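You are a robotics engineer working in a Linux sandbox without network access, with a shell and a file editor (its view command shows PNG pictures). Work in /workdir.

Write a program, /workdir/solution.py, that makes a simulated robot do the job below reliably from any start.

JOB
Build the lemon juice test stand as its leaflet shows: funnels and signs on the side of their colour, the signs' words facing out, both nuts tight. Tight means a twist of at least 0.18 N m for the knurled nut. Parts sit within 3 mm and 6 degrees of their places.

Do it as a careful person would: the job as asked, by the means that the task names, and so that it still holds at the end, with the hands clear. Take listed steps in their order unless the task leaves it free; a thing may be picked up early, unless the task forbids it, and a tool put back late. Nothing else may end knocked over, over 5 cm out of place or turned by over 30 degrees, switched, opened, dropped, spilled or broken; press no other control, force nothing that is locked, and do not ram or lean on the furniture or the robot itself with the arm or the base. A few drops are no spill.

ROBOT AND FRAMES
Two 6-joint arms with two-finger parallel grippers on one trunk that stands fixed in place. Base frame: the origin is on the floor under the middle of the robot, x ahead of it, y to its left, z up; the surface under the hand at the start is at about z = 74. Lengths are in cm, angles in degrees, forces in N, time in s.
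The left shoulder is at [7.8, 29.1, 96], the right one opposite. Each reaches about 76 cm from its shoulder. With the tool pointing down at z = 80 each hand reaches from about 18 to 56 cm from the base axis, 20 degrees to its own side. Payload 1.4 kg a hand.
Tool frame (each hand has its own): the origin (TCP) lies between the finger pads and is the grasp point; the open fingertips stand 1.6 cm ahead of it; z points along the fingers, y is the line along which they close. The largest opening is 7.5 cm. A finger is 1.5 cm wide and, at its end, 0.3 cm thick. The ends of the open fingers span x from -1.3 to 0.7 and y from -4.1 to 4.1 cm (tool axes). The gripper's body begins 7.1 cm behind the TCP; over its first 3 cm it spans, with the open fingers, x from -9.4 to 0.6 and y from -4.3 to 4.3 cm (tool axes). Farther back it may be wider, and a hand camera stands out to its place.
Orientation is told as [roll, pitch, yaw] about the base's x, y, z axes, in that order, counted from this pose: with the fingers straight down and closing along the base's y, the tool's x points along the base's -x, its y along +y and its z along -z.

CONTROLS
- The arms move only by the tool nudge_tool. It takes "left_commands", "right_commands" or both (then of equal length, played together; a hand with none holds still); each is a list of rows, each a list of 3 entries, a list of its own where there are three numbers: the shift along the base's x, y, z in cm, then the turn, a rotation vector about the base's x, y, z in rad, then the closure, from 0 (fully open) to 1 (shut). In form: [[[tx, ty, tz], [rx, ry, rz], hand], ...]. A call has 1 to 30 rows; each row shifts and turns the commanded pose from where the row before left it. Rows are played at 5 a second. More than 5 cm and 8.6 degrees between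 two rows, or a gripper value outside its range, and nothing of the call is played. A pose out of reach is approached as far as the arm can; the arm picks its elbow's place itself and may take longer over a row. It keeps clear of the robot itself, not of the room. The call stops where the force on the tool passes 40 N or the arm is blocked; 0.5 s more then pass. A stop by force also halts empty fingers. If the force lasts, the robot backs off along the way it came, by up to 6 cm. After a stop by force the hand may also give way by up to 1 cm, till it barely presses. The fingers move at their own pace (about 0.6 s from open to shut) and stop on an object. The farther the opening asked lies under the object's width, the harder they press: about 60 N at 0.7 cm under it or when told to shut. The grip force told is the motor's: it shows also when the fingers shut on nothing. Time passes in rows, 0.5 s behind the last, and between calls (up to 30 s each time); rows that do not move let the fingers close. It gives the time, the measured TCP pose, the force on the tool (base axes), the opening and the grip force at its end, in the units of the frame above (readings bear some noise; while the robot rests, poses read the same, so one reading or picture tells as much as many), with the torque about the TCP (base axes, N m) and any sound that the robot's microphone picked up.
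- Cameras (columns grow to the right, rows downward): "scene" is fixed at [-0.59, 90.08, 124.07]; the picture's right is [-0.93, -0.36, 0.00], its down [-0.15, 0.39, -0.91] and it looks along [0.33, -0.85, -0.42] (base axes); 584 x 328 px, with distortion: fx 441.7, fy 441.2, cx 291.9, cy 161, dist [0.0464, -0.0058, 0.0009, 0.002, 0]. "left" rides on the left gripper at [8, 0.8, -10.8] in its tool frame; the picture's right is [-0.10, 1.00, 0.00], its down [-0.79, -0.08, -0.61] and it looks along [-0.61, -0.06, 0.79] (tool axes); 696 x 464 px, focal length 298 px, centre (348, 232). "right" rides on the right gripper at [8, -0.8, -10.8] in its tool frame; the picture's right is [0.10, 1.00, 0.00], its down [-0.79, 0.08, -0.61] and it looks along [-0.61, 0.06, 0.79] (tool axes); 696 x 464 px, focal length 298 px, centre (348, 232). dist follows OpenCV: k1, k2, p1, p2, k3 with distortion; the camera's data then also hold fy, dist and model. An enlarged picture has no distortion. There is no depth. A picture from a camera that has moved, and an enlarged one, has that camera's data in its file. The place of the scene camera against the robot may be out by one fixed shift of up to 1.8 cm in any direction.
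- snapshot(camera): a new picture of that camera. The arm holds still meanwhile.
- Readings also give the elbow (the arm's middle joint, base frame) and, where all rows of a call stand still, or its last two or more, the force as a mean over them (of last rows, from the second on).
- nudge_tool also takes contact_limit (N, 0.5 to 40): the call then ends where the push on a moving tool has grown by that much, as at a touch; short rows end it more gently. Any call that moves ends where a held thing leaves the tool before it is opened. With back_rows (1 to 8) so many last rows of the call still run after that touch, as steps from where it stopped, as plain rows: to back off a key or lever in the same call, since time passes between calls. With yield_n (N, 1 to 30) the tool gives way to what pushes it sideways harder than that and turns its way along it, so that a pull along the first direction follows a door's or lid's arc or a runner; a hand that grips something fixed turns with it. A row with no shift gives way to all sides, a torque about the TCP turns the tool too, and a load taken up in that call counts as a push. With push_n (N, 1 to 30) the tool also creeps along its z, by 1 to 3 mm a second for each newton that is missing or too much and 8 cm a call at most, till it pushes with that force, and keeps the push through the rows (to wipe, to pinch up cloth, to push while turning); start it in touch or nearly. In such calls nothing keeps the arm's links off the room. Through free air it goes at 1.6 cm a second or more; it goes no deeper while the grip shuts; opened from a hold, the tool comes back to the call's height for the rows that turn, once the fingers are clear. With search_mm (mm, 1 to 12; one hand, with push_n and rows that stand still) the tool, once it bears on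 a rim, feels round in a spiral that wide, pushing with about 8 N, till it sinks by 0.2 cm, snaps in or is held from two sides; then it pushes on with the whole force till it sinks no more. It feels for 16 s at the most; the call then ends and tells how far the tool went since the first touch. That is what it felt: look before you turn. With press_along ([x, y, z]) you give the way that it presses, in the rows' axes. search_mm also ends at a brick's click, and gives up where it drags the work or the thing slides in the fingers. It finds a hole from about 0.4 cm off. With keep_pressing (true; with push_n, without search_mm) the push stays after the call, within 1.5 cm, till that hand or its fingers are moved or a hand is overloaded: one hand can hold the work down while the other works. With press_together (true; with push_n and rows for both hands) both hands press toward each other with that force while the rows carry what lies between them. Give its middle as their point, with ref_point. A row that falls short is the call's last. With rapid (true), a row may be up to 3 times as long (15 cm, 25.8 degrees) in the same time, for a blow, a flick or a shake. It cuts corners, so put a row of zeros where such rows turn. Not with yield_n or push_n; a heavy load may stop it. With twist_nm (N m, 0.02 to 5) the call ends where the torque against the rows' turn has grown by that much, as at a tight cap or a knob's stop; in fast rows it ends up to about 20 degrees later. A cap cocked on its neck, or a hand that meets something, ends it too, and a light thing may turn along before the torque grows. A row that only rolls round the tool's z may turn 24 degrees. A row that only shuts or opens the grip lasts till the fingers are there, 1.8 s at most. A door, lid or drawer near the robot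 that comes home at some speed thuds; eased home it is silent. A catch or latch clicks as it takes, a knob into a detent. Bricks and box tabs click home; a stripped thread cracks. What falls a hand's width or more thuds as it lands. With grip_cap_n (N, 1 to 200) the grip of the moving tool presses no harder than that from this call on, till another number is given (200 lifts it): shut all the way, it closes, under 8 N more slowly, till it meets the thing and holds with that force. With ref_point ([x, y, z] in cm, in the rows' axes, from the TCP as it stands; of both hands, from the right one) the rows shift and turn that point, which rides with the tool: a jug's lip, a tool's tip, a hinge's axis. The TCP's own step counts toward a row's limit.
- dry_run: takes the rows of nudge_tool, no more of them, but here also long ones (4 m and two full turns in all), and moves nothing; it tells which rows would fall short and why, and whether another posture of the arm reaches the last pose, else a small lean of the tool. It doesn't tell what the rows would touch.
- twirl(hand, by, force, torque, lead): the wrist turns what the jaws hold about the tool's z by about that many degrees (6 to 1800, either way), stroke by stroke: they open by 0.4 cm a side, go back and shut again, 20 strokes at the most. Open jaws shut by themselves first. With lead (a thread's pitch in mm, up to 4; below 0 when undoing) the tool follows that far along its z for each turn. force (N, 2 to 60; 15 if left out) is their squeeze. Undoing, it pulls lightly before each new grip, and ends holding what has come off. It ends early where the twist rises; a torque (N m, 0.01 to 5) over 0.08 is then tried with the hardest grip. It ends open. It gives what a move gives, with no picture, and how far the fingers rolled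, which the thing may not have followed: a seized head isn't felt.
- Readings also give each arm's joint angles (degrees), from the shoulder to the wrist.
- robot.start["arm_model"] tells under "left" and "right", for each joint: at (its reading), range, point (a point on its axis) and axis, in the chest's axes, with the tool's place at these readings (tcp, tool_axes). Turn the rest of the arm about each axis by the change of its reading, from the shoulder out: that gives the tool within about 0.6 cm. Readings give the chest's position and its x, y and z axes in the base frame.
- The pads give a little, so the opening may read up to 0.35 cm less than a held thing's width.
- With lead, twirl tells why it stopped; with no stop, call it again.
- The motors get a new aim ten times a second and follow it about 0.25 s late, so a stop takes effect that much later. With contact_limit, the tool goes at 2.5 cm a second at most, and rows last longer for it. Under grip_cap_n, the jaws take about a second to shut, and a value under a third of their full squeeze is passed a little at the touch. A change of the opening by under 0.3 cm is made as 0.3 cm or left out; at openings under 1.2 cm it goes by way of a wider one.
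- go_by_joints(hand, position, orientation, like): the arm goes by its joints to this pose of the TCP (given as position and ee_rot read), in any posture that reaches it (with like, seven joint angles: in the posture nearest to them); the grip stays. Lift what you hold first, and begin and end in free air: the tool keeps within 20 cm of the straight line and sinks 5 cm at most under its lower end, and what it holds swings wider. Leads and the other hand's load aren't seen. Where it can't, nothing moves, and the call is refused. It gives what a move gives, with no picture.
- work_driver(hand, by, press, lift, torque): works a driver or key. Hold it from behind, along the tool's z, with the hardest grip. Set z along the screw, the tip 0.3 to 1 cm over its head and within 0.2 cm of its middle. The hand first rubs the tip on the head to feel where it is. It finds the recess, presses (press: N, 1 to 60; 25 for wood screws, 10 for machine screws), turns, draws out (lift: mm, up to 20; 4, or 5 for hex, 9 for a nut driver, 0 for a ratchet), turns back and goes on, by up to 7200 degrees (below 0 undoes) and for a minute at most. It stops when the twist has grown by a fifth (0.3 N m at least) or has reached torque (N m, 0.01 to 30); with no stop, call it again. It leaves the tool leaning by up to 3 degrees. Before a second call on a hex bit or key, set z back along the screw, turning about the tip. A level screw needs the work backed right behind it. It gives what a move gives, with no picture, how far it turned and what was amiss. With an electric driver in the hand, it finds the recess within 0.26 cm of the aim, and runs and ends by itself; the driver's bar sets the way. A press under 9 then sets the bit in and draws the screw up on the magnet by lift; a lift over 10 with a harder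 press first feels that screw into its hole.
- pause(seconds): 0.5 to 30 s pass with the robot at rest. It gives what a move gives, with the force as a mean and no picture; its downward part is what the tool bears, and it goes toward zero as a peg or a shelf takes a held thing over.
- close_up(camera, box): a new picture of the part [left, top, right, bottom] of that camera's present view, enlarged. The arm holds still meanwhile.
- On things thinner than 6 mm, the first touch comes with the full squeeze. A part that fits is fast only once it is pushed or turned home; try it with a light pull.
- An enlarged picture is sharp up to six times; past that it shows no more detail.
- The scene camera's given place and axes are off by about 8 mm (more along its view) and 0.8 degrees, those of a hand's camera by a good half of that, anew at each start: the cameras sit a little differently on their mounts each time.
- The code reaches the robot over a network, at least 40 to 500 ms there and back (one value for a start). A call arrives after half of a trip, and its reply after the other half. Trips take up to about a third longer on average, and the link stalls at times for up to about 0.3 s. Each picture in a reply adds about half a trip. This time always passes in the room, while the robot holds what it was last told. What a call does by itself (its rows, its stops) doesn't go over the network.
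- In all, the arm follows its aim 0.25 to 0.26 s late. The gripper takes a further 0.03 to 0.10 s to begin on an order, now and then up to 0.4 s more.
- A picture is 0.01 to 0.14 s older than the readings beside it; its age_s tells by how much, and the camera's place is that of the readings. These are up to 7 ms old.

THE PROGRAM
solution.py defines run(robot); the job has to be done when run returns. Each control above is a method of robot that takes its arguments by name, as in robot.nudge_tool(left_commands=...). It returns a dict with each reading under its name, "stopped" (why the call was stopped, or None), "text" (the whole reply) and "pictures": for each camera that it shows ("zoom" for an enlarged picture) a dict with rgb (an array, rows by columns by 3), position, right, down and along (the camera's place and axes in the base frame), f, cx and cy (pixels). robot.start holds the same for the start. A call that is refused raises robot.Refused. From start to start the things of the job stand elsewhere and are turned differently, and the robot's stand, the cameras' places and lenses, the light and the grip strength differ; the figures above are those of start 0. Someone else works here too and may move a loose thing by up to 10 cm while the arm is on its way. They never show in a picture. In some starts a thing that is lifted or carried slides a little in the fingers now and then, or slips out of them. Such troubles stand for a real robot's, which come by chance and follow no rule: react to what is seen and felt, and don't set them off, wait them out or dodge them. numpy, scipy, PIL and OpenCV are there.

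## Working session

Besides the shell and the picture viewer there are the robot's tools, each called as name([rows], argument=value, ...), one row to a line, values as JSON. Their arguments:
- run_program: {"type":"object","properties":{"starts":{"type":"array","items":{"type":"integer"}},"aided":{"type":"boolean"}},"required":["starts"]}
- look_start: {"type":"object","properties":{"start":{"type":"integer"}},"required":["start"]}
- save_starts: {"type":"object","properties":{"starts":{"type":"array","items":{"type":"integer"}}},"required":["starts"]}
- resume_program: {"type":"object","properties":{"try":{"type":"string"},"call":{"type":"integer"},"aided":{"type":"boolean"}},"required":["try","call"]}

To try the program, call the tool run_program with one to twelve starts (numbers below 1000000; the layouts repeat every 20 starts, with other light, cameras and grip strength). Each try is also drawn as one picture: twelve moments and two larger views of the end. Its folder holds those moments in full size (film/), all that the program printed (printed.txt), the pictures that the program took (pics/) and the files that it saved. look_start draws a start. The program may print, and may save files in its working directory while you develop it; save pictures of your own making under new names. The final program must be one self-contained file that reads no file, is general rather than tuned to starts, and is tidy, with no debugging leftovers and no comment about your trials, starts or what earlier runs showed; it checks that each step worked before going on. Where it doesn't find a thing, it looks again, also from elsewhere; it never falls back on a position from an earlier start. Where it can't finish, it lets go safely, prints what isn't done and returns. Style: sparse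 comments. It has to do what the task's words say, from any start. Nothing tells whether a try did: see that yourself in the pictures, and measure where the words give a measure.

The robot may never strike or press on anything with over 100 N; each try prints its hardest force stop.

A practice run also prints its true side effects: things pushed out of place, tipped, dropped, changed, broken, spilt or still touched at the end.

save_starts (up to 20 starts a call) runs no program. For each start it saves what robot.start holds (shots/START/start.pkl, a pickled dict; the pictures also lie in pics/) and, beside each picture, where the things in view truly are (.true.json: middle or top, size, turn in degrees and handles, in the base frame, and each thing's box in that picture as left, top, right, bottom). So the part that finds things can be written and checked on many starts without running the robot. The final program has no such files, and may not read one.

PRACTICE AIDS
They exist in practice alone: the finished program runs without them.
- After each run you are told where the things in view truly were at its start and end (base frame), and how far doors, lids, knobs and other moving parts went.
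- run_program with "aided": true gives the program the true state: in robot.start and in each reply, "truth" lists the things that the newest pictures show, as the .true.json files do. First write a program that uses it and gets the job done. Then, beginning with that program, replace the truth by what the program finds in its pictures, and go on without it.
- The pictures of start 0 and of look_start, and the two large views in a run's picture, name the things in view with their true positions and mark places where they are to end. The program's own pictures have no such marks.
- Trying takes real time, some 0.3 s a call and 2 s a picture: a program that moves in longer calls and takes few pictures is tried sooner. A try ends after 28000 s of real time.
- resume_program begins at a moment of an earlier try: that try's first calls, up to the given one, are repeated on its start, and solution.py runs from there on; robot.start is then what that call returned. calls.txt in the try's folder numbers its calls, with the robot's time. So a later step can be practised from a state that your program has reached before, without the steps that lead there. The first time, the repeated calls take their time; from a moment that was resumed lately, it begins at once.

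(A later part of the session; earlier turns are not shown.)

```bash
cd /workdir && cat src/c_shapes.py src/d_vision.py
```

```text
# ---------------------------------------------------------------- shapes of the parts and of the hand

def edge(a, b, n, inset=0.1):
    """Edge samples: rows of a point and the direction of the edge there."""
    a, b = np.array(a, float), np.array(b, float)
    inset = min(inset, 0.5 / norm(b - a))
    points = a + np.linspace(inset, 1 - inset, n)[:, None] * (b - a)
    return np.hstack([points, np.tile((b - a) / norm(b - a), (n, 1))])


def frame(hx, hy, z, counts, x=0.0, y=0.0):
    c = [(x - hx, y - hy, z), (x + hx, y - hy, z), (x + hx, y + hy, z), (x - hx, y + hy, z)]
    return np.vstack([edge(c[i], c[(i + 1) % 4], counts[i % 2]) for i in range(4)])


def uprights(hx, hy, z0, z1, n, x=0.0, y=0.0):
    return np.vstack([edge((x + i * hx, y + j * hy, z0), (x + i * hx, y + j * hy, z1), n)
                      for i in (-1, 1) for j in (-1, 1)])


def circle(r, z, n, x=0.0, y=0.0):
    return np.hstack([ring(r, z, n, x, y), ring(1, 0, n)[:, [1, 0, 2]] * [-1, 1, 0]])


def creases(corners, spacing):
    """Edge samples of a convex body, each followed by the normals of the two faces that meet there."""
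    hull, found = ConvexHull(corners), []
    for i, k in np.ndindex(hull.neighbors.shape):
        normals = hull.equations[[i, hull.neighbors[i, k]], :3]
        if i < hull.neighbors[i, k] and normals[0] @ normals[1] < 0.999:
            a, b = corners[np.delete(hull.simplices[i], k)]
            found += [np.r_[row, normals.ravel()] for row in edge(a, b, int(norm(b - a) / spacing))]
    return np.array(found)


def grid(xs, ys, zs):
    return np.array(list(itertools.product(xs, ys, zs)), float)


class Shape:
    """A part with its origin in the middle of its foot; it looks the same after a turn by period (0: any turn).

    spots show its colour. Flanks (round walls, as r0, z0, r1, z1) and creases count only where they bound its outline."""

    def __init__(self, solids, edges, spots, flanks=(), period=0, creases=np.zeros((0, 12))):
        self.solids, self.edges, self.spots = solids, np.vstack([np.zeros((0, 6)), *edges]), spots
        self.flanks, self.period, self.creases = flanks, period, creases
        corners = np.vstack([s.corners for s in solids])
        self.height, self.radius = corners[:, 2].max(), norm(corners[:, :2]).max()
        self.skin = np.vstack([s.skin(1.3) for s in solids])
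        self.corners, self.middle = corners, shift(z=self.height / 2)
        inner = np.vstack([p + 0.3 * (s.middle - p) / np.maximum(norm(s.middle - p), 0.3)[:, None]
                           for s in solids for p in [s.skin(1.3)]])
        self.body = np.random.default_rng(0).permutation(inner)[:60]

    def outline(self, eye):
        facing = np.einsum("nij,nj->ni", self.creases[:, 6:].reshape(-1, 2, 3), eye - self.creases[:, :3])
        found = [self.edges, self.creases[facing.prod(1) < 0, :6]]
        for r0, z0, r1, z1 in self.flanks:
            c = (r0 + (r1 - r0) / (z1 - z0) * (eye[2] - z0)) / max(norm(eye[:2]), 1e-6)
            if abs(c) < 0.95:
                for a in np.arctan2(eye[1], eye[0]) + np.arccos(c) * np.array([1, -1]):
                    u = np.array([np.cos(a), np.sin(a)])
                    found.append(edge([*r0 * u, z0], [*r1 * u, z1], int(2.5 * np.hypot(z1 - z0, r1 - r0)) + 1))
        return np.vstack(found)


SLAB_TOP, SLOT_X, SLOT_Y, SOCKET_X, RING_X, ROW_Y = 2.2, 10.8, -4.2, 12.5, 5.2, 1.0
POST_WOOD, POST_TOP, BRIDGE_TOP, FUNNEL_TOP, NUT_TOP = 11.8, 14.0, 1.2, 5.4, 1.6
CONE_RIB = [(2.4, 0), (2.4, 0.9), (2.4, 1.85), (2.32, 2.43), (2.14, 3.04), (1.86, 3.65), (1.48, 4.25), (0.98, 4.86), (0.36, 5.32)]


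def on_leaflet(y, up):
    return 0.5 * up, y, 0.4 + 0.866 * up


def make_shapes():
    both = (-1, 1)
    slab = Shape(
        [block((-14.8, 14.8), (-6, 6), (0, SLAB_TOP))],
        [frame(14.8, 6, SLAB_TOP, (36, 14))]
        + [frame(2.86, 0.26, SLAB_TOP, (9, 1), s * SLOT_X, SLOT_Y) for s in both]
        + [frame(0.945, 0.945, SLAB_TOP, (4, 4), s * SOCKET_X, ROW_Y) for s in both]
        + [circle(r, SLAB_TOP, 28, s * RING_X, ROW_Y) for s in both for r in (2.675, 2.13)],
        grid((-13.8, -9.5, -1.5, 1.5, 9.5, 13.8), (-5.3, -2, 4.8), [SLAB_TOP]), period=360)
    bridge = Shape(
        [block((-14.2, 14.2), (-2.8, 2.8), (0, BRIDGE_TOP))],
        [frame(14.19, 2.79, z, (40, 12)) for z in (0, BRIDGE_TOP)]
        + [circle(r, z, n, s * x, 0) for z in (0, BRIDGE_TOP) for s in both for r, x, n in ((1.89, RING_X, 32), (0.355, SOCKET_X, 12))],
        grid((-13.5, -11, -8.5, -2, 0, 2, 8.5, 11, 13.5), (-2.1, 0, 2.1), [BRIDGE_TOP]), period=180)
    plate = np.vstack([grid((-2.8, 2.8), (-0.2, 0.2), (0.12, 4.6)), grid((-2.68, 2.68), (-0.08, 0.08), [0])])
    sign = Shape(
        [Solid(plate)], [], np.vstack([grid((-2.4, -1.2, 0, 1.2, 2.4), [0], (1.5, 4.3)), grid((-2.5, 2.5), [0], (2.4, 3.4))]),
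        period=360, creases=creases(plate, 0.19))
    post = Shape(
        [block((-0.9, 0.9), (-0.9, 0.9), (0, POST_WOOD)), drum((0.3, POST_WOOD), (0.3, 13.85), (0.2, POST_TOP))],
        [uprights(0.895, 0.895, 0.1, POST_WOOD, 16), frame(0.895, 0.895, POST_WOOD, (4, 4)), frame(0.9, 0.9, 0.1, (5, 5)),
         circle(0.2, POST_TOP + 0.02, 8)],
        grid([0], [0], np.linspace(3.5, 11, 10)), [(0.293, POST_WOOD, 0.293, 13.85)], 90)
    glass = Shape(
        [drum((1.87, 0), (2.2, 7.6))],
        [circle(2.2, 7.6, 40), circle(1.95, 7.6, 30), circle(1.87, 0, 36)]
        + [circle(1.87 + 0.043 * z, z, 12) for z in (1.6, 2.64, 3.68, 4.72)],
        np.vstack([ring(1.2, z, 5) for z in (1.2, 3, 5, 6.8)]), [(1.87, 0, 2.2, 7.6)])
    nut = Shape(
        [drum((0.8, 0), (1.22, 0.3), (1.22, NUT_TOP))],
        [circle(1.21, NUT_TOP, 36), circle(0.341, NUT_TOP, 20), circle(1.21, 0.3, 36), circle(0.341, 0, 20)],
        np.vstack([ring(0.8, NUT_TOP, 8), ring(0.6, 0.5, 4)]), [(1.24, 0.3, 1.24, NUT_TOP)])
    funnel = Shape(
        [drum((1.83, 0), (1.83, 2.34)), drum((1.83, 2.34), (4.25, 4.19), (4.25, FUNNEL_TOP)),
         block((-0.7, 0.7), (-6.1, -4.1), (4.34, 5.33))],
        [circle(4.25, FUNNEL_TOP, 56), circle(3.935, FUNNEL_TOP, 40), circle(4.25, 4.19, 40), circle(1.83, 0, 32),
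         frame(0.697, 0.95, 5.33, (4, 6), 0, -5.15), frame(0.697, 0.95, 4.34, (4, 6), 0, -5.15),
         uprights(0.697, 0, 4.34, 5.33, 2, 0, -6.1)],
        ring(3.4, 5.0, 14), [(1.83, 0, 1.83, 2.34), (1.83, 2.34, 4.25, 4.19)], 360)
    sieve = Shape(
        [drum((3.4, 0), (3.8, 1)), drum((4.3, 1.0), (4.3, 1.3)), block((-0.66, 0.66), (-0.66, 0.66), (1, 3.0))],
        [circle(4.3, 1.3, 56), circle(3.54, 1.3, 40), circle(4.3, 1.0, 30), frame(0.503, 0.503, 3.2, (4, 4)),
         frame(0.664, 0.664, 3.0, (3, 3)), uprights(0.664, 0.664, 1.3, 3.0, 6)],
        np.vstack([ring(3.9, 1.3, 12), ring(1.8, 0.5, 6)]), period=90)
    ribs = np.stack([ring(r, z, 12) for r, z in CONE_RIB], 1)
    socket = Shape([block((-2, 2), (-2, 2), (0, 1))], [frame(0.69, 0.69, 0, (8, 8))], None)
    cone = Shape(
        [Solid(np.vstack([*ribs, ring(2.4, 0, 24)]))],
        [circle(2.395, 0, 72)] + [edge(a, b, 2 if a[2] < 3 else 1, 0.25) for rib in ribs for a, b in zip(rib, rib[1:])],
        np.vstack([ring(1.6, 1, 6), ring(1.3, 3, 6), ring(0.3, 4.6, 2)]), period=90)
    rack = Shape(
        [block((-8.5, 8.5), (-5, 5), (0, 2.4))], [frame(8.5, 5, 2.4, (20, 12)), frame(8.5, 5, 0, (20, 12))],
        grid([0], [0], [2.4]), period=360)
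    board = [on_leaflet(y, up) for y, up in ((-21, 0), (21, 0), (21, 29.7), (-21, 29.7))]
    leaflet = Shape(
        [Solid(board + [(x, y, 0) for x in (0, 17) for y in (-21, 21)])],
        [edge(board[i - 1], board[i], 30, 0.03) for i in range(4)], None, period=360)
    return dict(leaflet=leaflet, slab=slab, bridge=bridge, sign=sign, post=post, glass=glass, nut=nut,
                funnel=funnel, sieve=sieve, cone=cone, socket=socket, rack=rack)


def joined(*placed):
    """One shape out of several, given as (kind, offset)."""
    solids = [Solid(s.corners + offset) for kind, offset in placed for s in SHAPES[kind].solids]
    edges = [SHAPES[kind].edges + np.pad(offset, (0, 3)) for kind, offset in placed]
    folds = np.vstack([SHAPES[kind].creases + np.pad(offset, (0, 9)) for kind, offset in placed])
    return Shape(solids, edges, None, period=360, creases=folds)


SHAPES = make_shapes()
SHAPES["frame"] = joined(("slab", np.zeros(3)), *(("post", np.array([s * SOCKET_X, ROW_Y, SLAB_TOP - 1.6])) for s in (-1, 1)))


def finger_back(z):
    return -0.67 - 0.95 * (1.6 - z)


def finger_thickness(z):
    return np.interp(z, (-7.1, -6, -1, 1.6), (2.4, 2.2, 0.6, 0.25))


def finger_solid(z0, z1, s):
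    return Solid([(x, s * y, z) for z in (z0, z1) for x in (finger_back(z), 0.6) for y in (0, finger_thickness(z))])


FINGERS = {s: [finger_solid(1.6, -1, s), finger_solid(-1, -7.1, s)] for s in (-1, 1)}
PALM = block((-9.4, 0.8), (-5.5, 5.5), (-13, -7))
WRIST = block((-8.4, -0.4), (-4, 4), (-24, -13))
CAMERA = Solid(np.vstack([grid((7, 10.2), (-2.4, 2.4), (-13.2, -10)), grid([0], (-1.6, 1.6), (-16.5, -14.3))]))


def hand_solids(T, opening):
    return [(PALM, T), (WRIST, T)] + [(f, T @ shift(y=s * opening / 2)) for s in (-1, 1) for f in FINGERS[s]]


def finger_edges(opening):
    """The outline of both fingertips as the hand's own camera sees it."""
    found = []
    for s in (-1, 1):
        y = s * (opening / 2 + 0.12)
        found += [edge((finger_back(1.6), y, 1.6), (finger_back(-2), y, -2), 14),
                  edge((finger_back(1.6), y, 1.6), (0.6, y, 1.6), 6, 0.2),
                  edge((0.6, y, 1.6), (0.6, y + s * 0.25, 1.6), 4, 0.35),
                  edge((0.6, y + s * 0.25, 1.6), (0.6, y + s * 0.6, -1), 12)]
    return np.vstack(found)


def hand_balls(side, opening):
    """Balls (x, y, z, radius, 1 for the fingers' ends) that fill the hand and its camera."""
    balls = []
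    for z in (1.5, 0.7, -0.2, -1.2, -2.4, -3.8, -5.3):
        half = finger_thickness(z) / 2
        for x in np.linspace(0.6 - half, finger_back(z) + half, 2 if z > 1 else 3 if z > -2 else 4):
            balls += [(x, s * (opening / 2 + half), z, half, z > -2) for s in (-1, 1)]
    balls += [(x, y, z, 1.6, 0) for x in (-7.8, -5.5, -3.2, -0.9) for y in (-4.2, -1.4, 1.4, 4.2) for z in (-8.7, -11.2)]
    balls += [(-4.4, 0, z, 4, 0) for z in (-13.5, -17)]
    balls += [(8.6, 0.8 * side, -11.6, 1.8, 0)] + [(8.6 - d, 0.8 * side, -11.6 - 0.45 * d, 0.9, 0) for d in (2, 4, 6, 8)]
    return np.array(balls)


class Part:
    def __init__(self, kind, pose, colour=None):
        self.kind, self.pose, self.colour = kind, pose, colour or kind
        self.shape = SHAPES[kind]
        self.name = f"{colour} {kind}" if colour else kind
        self.done, self.keyed = False, kind != "cone"
        self.setbacks = []

    def solids(self, pose=None):
        return [(s, self.pose if pose is None else pose) for s in self.shape.solids]


def corners_of(part, pose=None):
    return apply(part.pose if pose is None else pose, part.shape.corners)


# ---------------------------------------------------------------- fitting shapes to pictures

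def sample(image, uv):
    uv = np.asarray(uv, np.float32)
    flat = uv.reshape(-1, 2)
    padded = np.resize(flat, (-(-len(flat) // 1000), 1000, 2))
    out = cv2.remap(image, padded, None, cv2.INTER_LINEAR, borderMode=cv2.BORDER_REPLICATE)
    return out.reshape((-1,) + image.shape[2:])[:len(flat)].reshape(uv.shape[:-1] + image.shape[2:])


class Eye:
    """A hand's camera at some pose."""
    f, centre, size = 298.0, np.array([347.5, 231.5]), np.array([696, 464])

    def __init__(self, pose):
        self.set_pose(pose)

    def set_pose(self, pose):
        self.pose, self.inverse, self.eye = pose, inv(pose), pose[:3, 3]

    def project(self, points):
        p = apply(self.inverse, points)
        return p[..., :2] / np.maximum(p[..., 2:], 0.5) * self.f + self.centre

    def inside(self, uv, border=3):
        return ((uv > border) & (uv < self.size - 1 - border)).all(-1)

    def sees(self, points, solids, slack=-0.15):
        seen = np.ones(len(points), bool)
        for solid, T in solids:
            back = inv(T)
            seen &= ~solid.hides(apply(back, self.eye), apply(back, points), -slack)
        return seen

    def scale(self, point):
        return self.f / norm(point - self.eye)


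class View(Eye):
    """A picture of a hand's camera, with the place it was taken from."""

    def __init__(self, picture, arm, hands):
        super().__init__(arm.tool @ arm.camera_mount())
        self.rgb, self.size = picture["rgb"], np.array(picture["rgb"].shape[1::-1])
        self.f, self.centre = picture["f"], np.array([picture["cx"], picture["cy"]]) - 0.5
        self.arm, self.posture, self.hands = arm, arm.q, hands

    def smooth(self):
        return cv2.GaussianBlur(self.rgb.astype(np.float32), (0, 0), 0.7)


class Fit:
    """Finds the pose at which a shape's edges lie on the edges in some views.

    The pose may depart from the guess by spread @ z, with z of unit variance.
    """

    def __init__(self, shape, guess, spread, views, others=(), search=True):
        self.shape, self.guess, self.views = shape, guess, views
        self.spread = np.diag(spread) if np.ndim(spread) == 1 else spread
        self.blockers = [list(others) + v.hands for v in views]
        self.images = [v.smooth() for v in views]
        starts = [(np.zeros(6), 2)] + [(z, 0) for z in (self.search() if search else [])]
        self.worth, self.match, self.weakest, self.z, self.count = max(
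            (self.refine(*start) for start in starts), key=lambda fit: fit[0] - 0.003 * fit[3] @ fit[3])
        self.pose = self.pose_at(self.z)
        self.good = self.match > 0.47 and self.weakest > 0.25 and self.count > 15

    def pose_at(self, z):
        return moved(self.guess, z @ self.spread.T)

    def samples(self, T):
        """For each view, the visible edge samples in the shape's frame."""
        found = []
        for view, blockers in zip(self.views, self.blockers):
            eye = apply(inv(T), view.eye)
            E = self.shape.outline(eye)
            for solid in self.shape.solids:
                E = E[~solid.hides(eye, E[:, :3], -0.04)]
            P = apply(T, E[:, :3])
            found.append(E[view.inside(view.project(P), 5) & view.sees(P, blockers, -0.1)])
        return found

    @staticmethod
    def across(view, T, E):
        u = view.project(apply(T, E[:, :3]))
        t = view.project(apply(T, E[:, :3] + 0.01 * E[:, 3:])) - u
        t /= norm(t)[..., None] + 1e-12
        return u, t[..., ::-1] * [1, -1]

    def search(self):
        rng = np.random.default_rng(0)
        sets = [(v, E[::len(E) // 70 + 1]) for v, E in zip(self.views, self.samples(self.guess)) if len(E) > 8]
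        if not sets:
            return []
        maps = [self.edge_maps(v) for v, _ in sets]
        zs = np.vstack([np.zeros(6), rng.normal(size=(2500, 6)) * 1.15])
        for blur, keep in ((2.6, 40), (1.6, 12), (0.9, 1)):
            poses, score = self.pose_at(zs), 0
            for (view, E), (zoom, layers) in zip(sets, maps):
                u, n = self.across(view, poses, E)
                layer = np.round(np.arctan2(n[..., 1], n[..., 0]) * 8 / np.pi).astype(int) % 8
                soft = cv2.GaussianBlur(cv2.dilate(layers, np.ones((3, 3)), iterations=int(blur)), (0, 0), blur)
                pixel = np.clip(np.round((u + 0.5) * zoom - 0.5), 0, np.array(soft.shape[1::-1]) - 1).astype(int)
                score = score + soft[pixel[..., 1], pixel[..., 0], layer].sum(1)
            score = score / sum(len(E) for _, E in sets) - 0.003 * (zs ** 2).sum(1)
            best = zs[np.argsort(-score)[:keep]]
            jitter = min(0.4, 0.09 * blur / np.abs(self.spread[:3]).max())
            zs = np.vstack([best, best[rng.integers(keep, size=1200)] + rng.normal(size=(1200, 6)) * jitter])
        return best

    def edge_maps(self, view):
        zoom = min(1.0, 10 / view.scale(self.guess[:3, 3]))
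        image = cv2.resize(view.smooth(), None, fx=zoom, fy=zoom, interpolation=cv2.INTER_AREA)
        gy, gx = np.gradient(np.log(image + 15), axis=(0, 1))
        xx, xy, yy = (gx * gx).sum(-1), (gx * gy).sum(-1), (gy * gy).sum(-1)
        strength, way = np.sqrt(xx + yy), np.arctan2(2 * xy, xx - yy)
        facing = np.maximum(np.cos(way[..., None] - np.arange(8, dtype=np.float32) * np.float32(np.pi / 4)), 0)
        return zoom, (strength ** 2 / (strength ** 2 + 0.06 ** 2))[..., None] * facing

    def nearest_edges(self, image, u, n, reach):
        s = np.arange(-reach - 1, reach + 1.01, 0.5)
        along = n[:, ::-1] * [1, -1]
        line = sum(sample(image, (u + k * along)[:, None] + s[:, None] * n[:, None]) for k in (-2, -0.7, 0.7, 2)) / 4
        step = norm(line[:, 2:] - line[:, :-2])
        contrast = step / (norm(line[:, 1:-1]) + 25)
        s, rows = s[1:-1], np.arange(len(u))
        peak = (step[:, 1:-1] >= step[:, :-2]) & (step[:, 1:-1] >= step[:, 2:])
        worth = np.sqrt(contrast[:, 1:-1]) * np.exp(-(s[1:-1] / reach) ** 2) * peak
        i = worth.argmax(1) + 1
        a, b, c = step[rows, i - 1], step[rows, i], step[rows, i + 1]
        offset = s[i] + 0.25 * np.clip((a - c) / np.minimum(a - 2 * b + c, -1e-6), -1, 1)
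        strength = contrast[rows, i] * (worth.max(1) > 0)
        return offset, strength ** 2 / (strength ** 2 + 0.02 ** 2)

    @staticmethod
    def doubled(E, u, n, scale):
        """Which samples lie, in the picture, on another edge of the shape."""
        apart = u[:, None] - u
        close = (np.abs((apart * n[:, None]).sum(-1)) < 1.5) & (norm(apart) < 0.45 * scale) & (np.abs(n @ n.T) > 0.95)
        return (close & (norm(E[:, None, :3] - E[:, :3]) > 1)).any(1)

    def refine(self, z, skip):
        """Gives the fit's worth, the share of edges that match in all and in the weakest way, z and the number of samples."""
        for width in (0.3, 0.22, 0.15, 0.1, 0.07, 0.07)[skip:]:
            poses = self.pose_at(z + np.vstack([np.zeros(6), 1e-3 * np.eye(6)]))
            rows, seen = [], []
            for view, image, E in zip(self.views, self.images, self.samples(poses[0])):
                if len(E):
                    u, n = self.across(view, poses, E)
                    scale = view.scale(poses[0, :3, 3])
                    reach = max(width * scale, 1.5 + 8 * width)
                    offset, weight = self.nearest_edges(image, u[0], n[0], reach)
                    slope = ((u[1:] - u[0]) * n[0]).sum(-1).T / 1e-3
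                    noise = np.hypot(0.5, 0.015 * scale)
                    rows.append(np.column_stack([slope / noise, offset / noise, weight, np.full(len(E), reach / noise / 4)]))
                    seen.append((E, u[0], n[0], scale))
            if not rows:
                return 0.0, 0.0, 0.0, z, 0
            rows = np.vstack(rows)
            A, b, weight, soft = rows[:, :6], rows[:, 6], rows[:, 7], rows[:, 8]
            dz = np.zeros(6)
            for _ in range(5):
                w = 0.3 * weight / (1 + ((b - A @ dz) / soft) ** 2)
                H = A.T @ (A * w[:, None]) + np.eye(6)
                dz = np.linalg.solve(H, A.T @ (w * b) - z)
            z = z + dz
        hits = weight * np.exp(-0.5 * ((b - A @ dz) / 1.5) ** 2)
        weakest = eigh(A.T @ (A * hits[:, None]) + 10 * np.eye(6), A.T @ A + 10 * np.eye(6))[0][0]
        worth = (hits * (1 - 0.6 * np.concatenate([self.doubled(*edges) for edges in seen]))).mean() + 0.5 * weakest
        return worth, hits.mean(), weakest, z, len(rows)


def spread_in(frame_pose, pose, sigmas):
    """A spread given along the axes of, and about the origin of, another frame."""
    R, arm = frame_pose[:3, :3], pose[:3, 3] - frame_pose[:3, 3]
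    L = np.zeros((6, 6))
    L[:3, :3], L[3:, 3:] = R, R
    L[:3, 3:] = np.radians(np.cross(R.T, arm).T)
    return L * sigmas
```

```bash
cd /workdir && cat src/e_room.py src/g_find.py
```

```text
# ---------------------------------------------------------------- keeping clear of things

BODY = [(block((-30, 16.6), (-42, 42), (60, 88)), np.eye(4)), (drum((4, 60), (4, 140)), np.eye(4))]
BODY += [(drum((6.5, 60), (6.5, 100)), shift(6, y)) for y in (-30, 30)]
LINK_SIZES = [5.5, 4.2, 4.0, 4.0, 4.0, 4.2, 4.5]
TIP_ALLOWANCE = 0.8
TRAVEL_GAP = 2.5


def walls(right, left):
    return [(block((-40, 130), ys, (60, 170)), np.eye(4)) for ys in ((right - 30, right), (left, left + 30))]


class Room:
    """What is known to stand where, and ways for an arm through it."""

    def __init__(self, robot):
        self.robot = robot
        self.arms = left, right = [Arm(robot, "left"), Arm(robot, "right")]
        left.mate, right.mate = right, left
        self.parts = []
        self.walls = walls(-43, 43)
        self.fixtures = [(block((18, 100), (-70, 70), (60, 89)), np.eye(4))]

    def holder(self, part):
        return next((arm for arm in self.arms if arm.load and arm.load[0] is part), None)

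    def solids(self, without=()):
        return [s for p in self.parts if p not in without and not self.holder(p) for s in p.solids()]

    @staticmethod
    def balls(arm, q, opening, load=None):
        elbow, pitch, wrist, tool = (shift(*arm.errors[6:9]) @ T for T in chain(arm.side, q + arm.errors[:6]))
        hand = hand_balls(arm.side, opening)
        centres = [elbow[:, None, :3, 3], apply(pitch, grid([0], [0], (0, -7, -14, -21))), wrist[:, None, :3, 3],
                   apply(elbow, [[0, 0, -8]]), apply(tool, hand[:, :3])]
        radii = [LINK_SIZES, hand[:, 3] - TIP_ALLOWANCE * hand[:, 4]]
        if load:
            part, held = load
            centres.append(apply(tool @ held, part.shape.skin))
            radii.append(np.zeros(len(part.shape.skin)))
        return np.concatenate(centres, 1), np.concatenate(radii)

    def clearance(self, arm, q, opening, load=None, without=(), partner=False):
        """For each posture the least gap to anything, counted up to 4 cm."""
        centres, radii = self.balls(arm, np.atleast_2d(q), opening, load)
        gap = np.minimum(centres[..., 2] - TABLE - radii, 4)
        radii = np.broadcast_to(radii, gap.shape)
        for solid, T in self.solids(without) + self.fixtures + self.walls + BODY:
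            near = norm(centres - apply(T, solid.middle)) < solid.radius + radii + 4
            if near.any():
                gap[near] = np.minimum(gap[near], solid.distance(apply(inv(T), centres[near])) - radii[near])
        gap = gap.min(1)
        if partner:
            mate = arm.mate
            there, sizes = self.balls(mate, mate.q[None], mate.opening, mate.load)
            mine, theirs = (np.r_[:len(LINK_SIZES), len(LINK_SIZES):n:3] for n in (centres.shape[1], len(sizes)))
            apart = norm(centres[:, mine, None] - there[0, theirs]) - radii[:, mine, None] - sizes[theirs]
            gap = np.minimum(gap, apart.min((1, 2)) - 2)
        return gap

    def lifted(self, arm, q, height):
        """The posture about so much higher, drawn back as far as reach demands."""
        T = arm.tool_at(q)
        back = np.radians(q[0])
        ways = arm.joints(shift(*-np.outer([np.cos(back), np.sin(back)], np.arange(0, 20, 2)), height) @ T)
        good = leeway(ways) > 1
        return ways[good.argmax()] if good.any() else None

    def route(self, arm, goal):
        def gaps(q):
            return self.clearance(arm, q, arm.opening, arm.load, partner=True)

        def detours():
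            heights = (3, 6, 10, 15, 21)
            ups = [[[]] + [[q] for q in (self.lifted(arm, end, h) for h in heights) if q is not None]
                   for end in (arm.q, goal)]
            plain = [(a, b) for a in ups[0] for b in ups[1]]
            yield sorted((a + b for a, b in plain), key=length)
            rng = np.random.default_rng(1)
            places = shift(*rng.uniform([24, -10, 94], [46, 42, 112], (400, 3)).T * [[1], [arm.side], [1]])
            vias = arm.joints(places @ pointing(rng.uniform(-60, 60, 400), rng.uniform(0, 45, 400)))
            vias = vias[leeway(vias) > 2]
            vias = vias[gaps(vias) > TRAVEL_GAP]
            picks = [plain[i] for i in rng.integers(len(plain), size=len(vias))]
            yield sorted((a + [via] + b for via, (a, b) in zip(vias, picks)), key=length)

        def length(vias):
            return np.abs(np.diff([arm.q, *vias, goal], axis=0)).max(1).sum()

        ends = gaps(np.array([arm.q, goal]))
        for group in detours():
            for vias in group:
                corners = np.array([arm.q, *vias, goal])
                q = np.vstack([np.linspace(a, b, int(np.abs(b - a).max() / 2) + 2) for a, b in zip(corners, corners[1:])])
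                s = np.r_[0, np.cumsum(norm(np.diff(arm.tool_at(q)[:, :3, 3], axis=0)))]
                need = np.minimum(np.minimum(ends[0] + 0.2 * s, ends[1] + 0.2 * (s[-1] - s)), TRAVEL_GAP) - 0.3
                if (gaps(q[::4]) > need[::4]).all() and (gaps(q) > need).all():
                    return corners[1:]
        raise NoWay("no free way for the arm")

    def travel(self, arm, goal):
        if not np.isfinite(goal).all():
            raise NoWay("a pose is out of reach")
        if np.abs(goal - arm.q).max() > 0.5:
            reply = arm.follow(self.route(arm, goal), 2.4 if arm.load else 3.0)
            if reply["stopped"] or np.abs(goal - arm.q).max() > 5:
                raise Trouble(reply["stopped"] or "the arm did not get there")

    def park(self, arm):
        postures = np.array([[swing * arm.side, -5, 92, 80, 0, swing * arm.side] for swing in (16, 8, 0)], float)
        goal = postures[np.argmax(self.clearance(arm, postures, arm.opening) > TRAVEL_GAP)]
        if np.abs(goal - arm.q).max() > 4:
            self.travel(arm, goal)

    def look(self, arm, points=None):
        """A picture; with points, an enlarged one of the region they span."""
        hands = [s for a in self.arms for s in hand_solids(a.tool, a.width)]
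        box = None
        if points is not None:
            seen = apply(inv(arm.tool @ arm.camera_mount()), points)
            uv = seen[:, :2] / np.maximum(seen[:, 2:], 1) * 298 + [348, 232]
            half = np.clip((np.ptp(uv, axis=0) / [1.5, 1]).max() / 2 + 12, 42, 232) * np.array([1.5, 1])
            middle = np.clip((uv.min(0) + uv.max(0)) / 2, half, [696, 464] - half)
            if half[1] < 200:
                box = [int(round(v)) for v in (*(middle - half), *(middle + half))]
        if box is None:
            return View(self.robot.snapshot(camera=arm.name)["pictures"][arm.name], arm, hands)
        return View(self.robot.close_up(camera=arm.name, box=box)["pictures"]["zoom"], arm, hands)

    def viewpoints(self, arm, point, distances, count=1500, tilts=(-8, 48), partner=False):
        """Free postures whose camera has the point in the clear upper part of its picture."""
        rng = np.random.default_rng(0)
        bearing = np.degrees(np.arctan2(point[1] - 30 * arm.side, point[0] - 6))
        R = pointing(bearing + rng.uniform(-65, 65, count), rng.uniform(*tilts, count))
        R = R @ turn(X, rng.uniform(-15, 15, count))
        ray = turn(Y, rng.uniform(-14, 14, count)) @ turn(X, rng.uniform(17, 25, count))
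        seen = (R @ arm.camera_mount() @ ray @ shift(z=rng.uniform(*distances, count)))[:, :3, 3]
        q = arm.joints(shift(*(point - seen).T) @ R)
        q = q[(leeway(q) > 3) & (np.abs(q[:, 0]) < 85) & (q[:, 1] > -40)]
        return q[self.clearance(arm, q, arm.opening, arm.load, partner=partner) > TRAVEL_GAP] if len(q) else q


# ---------------------------------------------------------------- finding things by colour

ANY = 9.0
# Ranges of log red/green, log blue/green and log green, each less that of the table's wood.
COLOURS = dict(
    table=((-0.05, 0.07), (-0.12, 0.07), (-ANY, ANY)),
    red=((0.35, ANY), (-0.15, ANY), (-ANY, ANY)),
    blue=((-ANY, -0.3), (0.45, ANY), (-ANY, ANY)),
    cone=((-ANY, -0.03), (-ANY, -0.4), (-ANY, ANY)),
    nut=((-0.12, 0.45), (-ANY, -0.14), (-ANY, ANY)),
    bridge=((0.03, 0.26), (0.02, 0.28), (-1.3, -0.15)),
    post=((0.08, 0.32), (-0.12, 0.24), (-ANY, -0.5)),
    sieve=((-0.27, -0.1), (0.2, 0.45), (-0.9, ANY)),
    slab=((-0.27, -0.1), (0.2, 0.45), (-0.9, ANY)),
    glass=((-0.24, -0.025), (0.05, 0.4), (-0.8, ANY)))
COLOURS["rack"] = COLOURS["table"]
RACK_SIGNS, RACK_POSTS = (4.4, -3.15, 1.4), (3.6, 2.65, 0.4)


def likeness(tint, colour):
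    low, high = np.array(COLOURS[colour], np.float32).T
    return np.clip(0.5 + (np.minimum(tint - low, high - tint) / np.float32([0.03, 0.04, 0.2])).min(-1), 0, 1)


def wood_of(views):
    points = grid(np.arange(36, 62, 1.5), np.arange(-42, 52, 1.5), [TABLE])
    tints = []
    for view in views:
        uv = view.project(points)
        tints.append(chroma(sample(view.rgb, uv[view.inside(uv) & view.sees(points, view.hands, 0.5)])))
    return np.median(np.vstack(tints), 0)


def uncovered(view, solids, area=None):
    """1 where the picture shows none of the solids, none of the hands and nothing beyond the area."""
    mask = np.ones(view.rgb.shape[:2], np.uint8)
    if area:
        v, u = np.indices(mask.shape)
        rays = np.dstack([u - view.centre[0], v - view.centre[1], np.full(u.shape, view.f)]) @ view.pose[:3, :3].T
        x, y, _ = (view.eye + rays * (TABLE - view.eye[2]) / np.minimum(rays[..., 2:], -1)).transpose(2, 0, 1)
        mask[(x < area[0]) | (x > area[1]) | (y < area[2]) | (y > area[3])] = 0
    for solid, T in view.hands + solids:
        corners = apply(T, solid.corners)
        if apply(view.inverse, corners)[:, 2].max() > 1:
            cv2.fillConvexPoly(mask, cv2.convexHull(view.project(corners).round().astype(np.int32)), 0)
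    mask[[0, -1]] = mask[:, [0, -1]] = 0
    return cv2.erode(mask, np.ones((5, 5))).astype(np.float32)


class Poll:
    """Asks the views that have a point in sight whether they see a colour there."""

    def __init__(self, views, colour, solids, area=None):
        self.views, self.maps = views, []
        for view in views:
            mask = uncovered(view, solids, area)
            self.maps.append(np.dstack([likeness(chroma(view.smooth()) - view.arm.wood, colour) * mask, mask]))

    def __call__(self, points):
        """The share of the views that do, and the number of views."""
        both = sum(sample(m, np.clip(v.project(points), -9, 999)) for v, m in zip(self.views, self.maps))
        return both[..., 0] / (both[..., 1] + 0.05), both[..., 1]

    def share(self, points):
        share, seen = self(points)
        return (share * seen).sum() / seen.sum() if seen.sum() >= 3 else np.nan


def peaks(poll, spots, area, solids, count, apart):
    """The likeliest places (score, x, y) in an area for a thing with these spots of colour."""
    xs, ys = np.arange(area[0], area[1], 0.5), np.arange(area[2], area[3], 0.5)
    cells = grid(xs, ys, [TABLE])
    likely = poll(cells[:, None] + spots[::len(spots) // 3 + 1])[0].mean(1) > 0.15
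    score = np.zeros(len(cells))
    if likely.any():
        share, seen = poll(cells[likely, None] + spots)
        score[likely] = (share.mean(1) - 0.5 * share.std(1)) * (seen.mean(1) > 0.7)
    for solid, T in solids:
        score[solid.distance(apply(inv(T), cells + [0, 0, 1])) < 0.6] = 0
    score = ndimage.gaussian_filter(score.reshape(len(xs), len(ys)), 1).ravel()
    found = []
    for _ in range(count):
        near = norm(cells - cells[score.argmax()]) < apart
        top = np.maximum(score - 0.85 * score.max(), 0) * near + 1e-12
        found.append((score.max(), *(top @ cells[:, :2] / top.sum())))
        score[near] = 0
    return found


def share_seen(view, shape, pose, solids):
    points = apply(pose, shape.outline(apply(inv(pose), view.eye))[::3, :3])
    return (view.inside(view.project(points)) & view.sees(points, view.hands + solids)).mean()


def best_views(views, shape, pose, solids, count):
    return sorted(views, key=lambda view: -share_seen(view, shape, pose, solids) ** 3 * view.scale(pose[:3, 3]))[:count]


def tab_yaw(poll, pose):
    yaws = np.arange(0, 360, 3.0)
    tab = grid((-0.4, 0.4), (-5.0, -5.8), [4.9])
    share, body = (poll(apply(standing(*pose[:3, 3], yaws), tab * [wide, 1, 1]))[0] for wide in (1, 4))
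    return yaws[ndimage.gaussian_filter1d(share.mean(1) - 0.4 * body.mean(1), 1.5, mode="wrap").argmax()]


def find_bridge(views, area, solids):
    xs, ys = np.arange(area[0], area[1], 0.4), np.arange(area[2], area[3], 0.4)
    cells = grid(xs, ys, [TABLE + BRIDGE_TOP])
    share, _ = Poll(views, "bridge", solids)(cells)
    labels, count = ndimage.label(ndimage.binary_opening(share.reshape(len(xs), len(ys)) > 0.5, iterations=2))
    labels, _ = ndimage.label(ndimage.binary_dilation(labels, iterations=5))
    inside = labels.ravel() * (share > 0.5)
    if not count or np.bincount(inside)[1:].max() < 300:
        return None
    points = cells[inside == np.bincount(inside)[1:].argmax() + 1, :2]
    middle, size, angle = cv2.minAreaRect(points.astype(np.float32))
    guess = standing(*middle, TABLE, angle + 90 * (size[1] > size[0]))
    fit = Fit(SHAPES["bridge"], guess, [0.5, 0.5, 0.05, 0, 0, 2], best_views(views, SHAPES["bridge"], guess, solids, 3), solids)
    return fit.pose if fit.match > 0.25 else None


def find_rack(views, area, solids):
    spots = grid([0], (-1.5, 0, 1.5), (3.0, 5.6))
    found = [peaks(Poll(views, colour, solids), spots, area, solids, 3, 5) for colour in ("red", "blue")]
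    best = None
    for red, blue in itertools.product(*found):
        between = np.subtract(blue[1:], red[1:])
        if min(red[0], blue[0]) > 0.15 and abs(norm(between) - 2 * RACK_SIGNS[0]) < 2.5:
            guess = standing(*np.add(red[1:], blue[1:]) / 2, TABLE, np.degrees(np.arctan2(*between[::-1])))
            guess = guess @ shift(y=-RACK_SIGNS[1])
            shape = joined(("rack", np.zeros(3)), *((kind, T[:3, 3]) for kind, _, T in rack_seats()))
            fit = Fit(shape, guess, [0.6, 0.8, 0.05, 0, 0, 5], best_views(views, shape, guess, solids, 4), solids)
            if fit.match > (best.match if best else 0.2):
                best = fit
    return best and best.pose


def rack_seats():
    return [(kind, colour, shift(s * x, y, z))
            for kind, colours, (x, y, z) in (("sign", ("red", "blue"), RACK_SIGNS), ("post", (None, None), RACK_POSTS))
            for s, colour in zip((-1, 1), colours)]


def find_table(views):
    """The table's bounds: front, back, right and left."""
    xs, ys = np.arange(10, 115, 0.5), np.arange(-80, 85, 0.5)
    share, _ = Poll(views, "table", [])(grid(xs, ys, [TABLE]))
    wood = ndimage.binary_opening(share.reshape(len(xs), len(ys)) > 0.45, iterations=2)
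    rows, columns = xs[wood.sum(1) > 50], ys[wood.sum(0) > 30]
    return rows.min(), rows.max(), columns.min(), columns.max()


def find_leaflet(views, slab):
    """The leaflet's stand, found by its white lower edge on the wood."""
    solids = Part("slab", slab).solids()
    paper, wood = Poll(views, "slab", solids), Poll(views, "table", solids)
    rim = [(y, 0.6) for y in range(-20, 21, 4)] + [(y, up) for y in (-20.3, 20.3) for up in (3, 6)]
    beside = [(y, -0.7) for y in range(-20, 21, 4)] + [(y, up) for y in (-22, 22) for up in (0.5, 2, 4)]
    rim, beside = (np.array([on_leaflet(*place) for place in places]) for places in (rim, beside))
    best = grid(slab[0, 3] + np.arange(6, 32), slab[1, 3] + np.arange(-24, 25, 2), np.arange(-24, 25, 4))
    for _ in range(2):
        poses = standing(best[:, 0], best[:, 1], TABLE, best[:, 2])
        score = paper(apply(poses, rim))[0].mean(1) + wood(apply(poses, beside))[0].mean(1)
        best = best[score.argmax()] + grid(np.arange(-1, 1.1, 0.25), np.arange(-3, 3.1, 0.5), np.arange(-4, 5))
    guess, shape = poses[score.argmax()], SHAPES["leaflet"]
    say('leaflet', score.max()) #dev
    return Fit(shape, guess, [0.4, 0.7, 0.1, 0, 0.7, 1], best_views(views, shape, guess, solids, 4), solids).pose


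def find_loose(views, part, area, table, solids, count=1):
    """Poses at which upright parts like this one stand on the table."""
    shape, poses = part.shape, []
    poll = Poll(views, part.colour, solids, table if part.kind == "glass" else None)
    for score, x, y in peaks(poll, shape.spots, area, solids, count + 2, 1.6 * shape.radius):
        guess = standing(x, y)
        if part.kind == "funnel":
            guess = standing(x, y, TABLE, tab_yaw(poll, guess))
        spread = [0.35, 0.35, 0.03, 0, 0, dict(funnel=4, cone=10).get(part.kind, 0)]
        fit = Fit(shape, guess, spread, best_views(views, shape, guess, solids, 3), solids)
        say('      cand', part.name, round(score, 2), round(fit.match, 2), round(fit.weakest, 2), fit.count, fit.pose[:2, 3]) #dev
        if score > 0.35 and fit.match > 0.27 and score + fit.match > 0.85:
            poses.append((score + fit.match, fit.pose))
    return [pose for _, pose in sorted(poses, key=lambda found: -found[0])[:count]]



def look_alike(colour, other):
    a, b = np.array(COLOURS[colour]), np.array(COLOURS[other])
    return (np.maximum(a[:, 0], b[:, 0]) < np.minimum(a[:, 1], b[:, 1])).all() and other != "rack"


def colour_votes(room, part, views):
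    """A score for points: 1 where all views show the part's colour, below 0 where they show bare table."""
    twins = [p for p in room.parts if not look_alike(part.colour, p.colour)] + [part]
    area = np.add(room.table, (1, -1, 1, -1)).tolist() if look_alike(part.colour, "slab") else None
    maps = []
    for view in views:
        like = likeness(chroma(view.smooth()) - view.arm.wood, part.colour)
        maps.append(like * uncovered(view, room.solids(twins) + room.fixtures, area)
                    - 0.5 * (1 - like) * uncovered(view, room.solids([part])))
    return lambda points: sum(sample(m, np.clip(v.project(points), -9, 999)) for v, m in zip(views, maps)) / len(views)


def tumbled(votes, shape, table, count=10):
    """Unlike poses, in any attitude, at which a shape gathers the most votes."""
    rng = np.random.default_rng(0)
    cells = grid(np.arange(table[0] - 2, table[1], 0.8), np.arange(table[2], table[3], 0.8), TABLE + np.arange(0.4, 21, 1.0))
    weights = np.maximum(votes(cells) - 0.25, 0).astype(float) ** 3
    if not weights.any():
        return []
    poses = shift(*cells[rng.choice(len(cells), 1500, p=weights / weights.sum())].T)
    poses[:, :3, :3] = Rotation.random(len(poses), random_state=0).as_matrix()
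    body, scores = apply(inv(shape.middle), shape.body), np.full(len(poses), -np.inf)
    for size in np.geomspace(1, 0.1, 60):
        steps = rng.normal(size=(len(poses), 6)) * size * rng.random((len(poses), 1))
        tried = shift(*(poses[:, :3, 3] + 0.3 * norm(body).max() * steps[:, :3]).T)
        tried[:, :3, :3] = Rotation.from_rotvec(0.5 * steps[:, 3:]).as_matrix() @ poses[:, :3, :3]
        height = apply(tried, body)[..., 2].min(1) - TABLE - 0.1
        tried[:, 2, 3] -= np.minimum(height, 0)
        score = votes(apply(tried, body)).mean(1) - 0.01 * np.clip(height, 0, 2)
        poses[score > scores], scores = tried[score > scores], np.maximum(score, scores)
    found = []
    while len(found) < count and scores.max() > 0.15:
        best = poses[scores.argmax()]
        found.append(best @ inv(shape.middle))
        along = (poses[:, :3, :3] * best[:3, :3]).sum(1) > 0.9
        scores[(norm(poses[:, :3, 3] - best[:3, 3]) < 2) & along[:, Z] & (along[:, X] | (shape.period < 180))] = 0
    return found


SIGN_TURNS = SHAPES["sign"].middle @ turn(Y, [0, 0, 180, 180]) @ turn(Z, [0, 180, 0, 180]) @ inv(SHAPES["sign"].middle)


def read_sign(view, pose):
    """Of a sign's four like poses the one that agrees with the face in view, and whether that face has the words."""
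    xs, scores = np.arange(-2.2, 2.3, 0.1), []
    for T in pose @ SIGN_TURNS:
        words, foot = (apply(T, grid(xs, [-0.2], zs)) for zs in (np.arange(1.4, 4.3, 0.1), np.arange(0.3, 1.0, 0.1)))
        words, foot = (sample(view.smooth(), view.project(p)).min(-1) for p in (words, foot))
        white = 1.3 * np.median(words) + 25
        scores.append((words > white).mean() - 2 * (foot > white).mean() if apply(inv(T), view.eye)[Y] < 0 else 0.07)
    say('    words', np.array(scores)) #dev
    return pose @ SIGN_TURNS[np.argmax(scores)], max(scores) > 0.07
```

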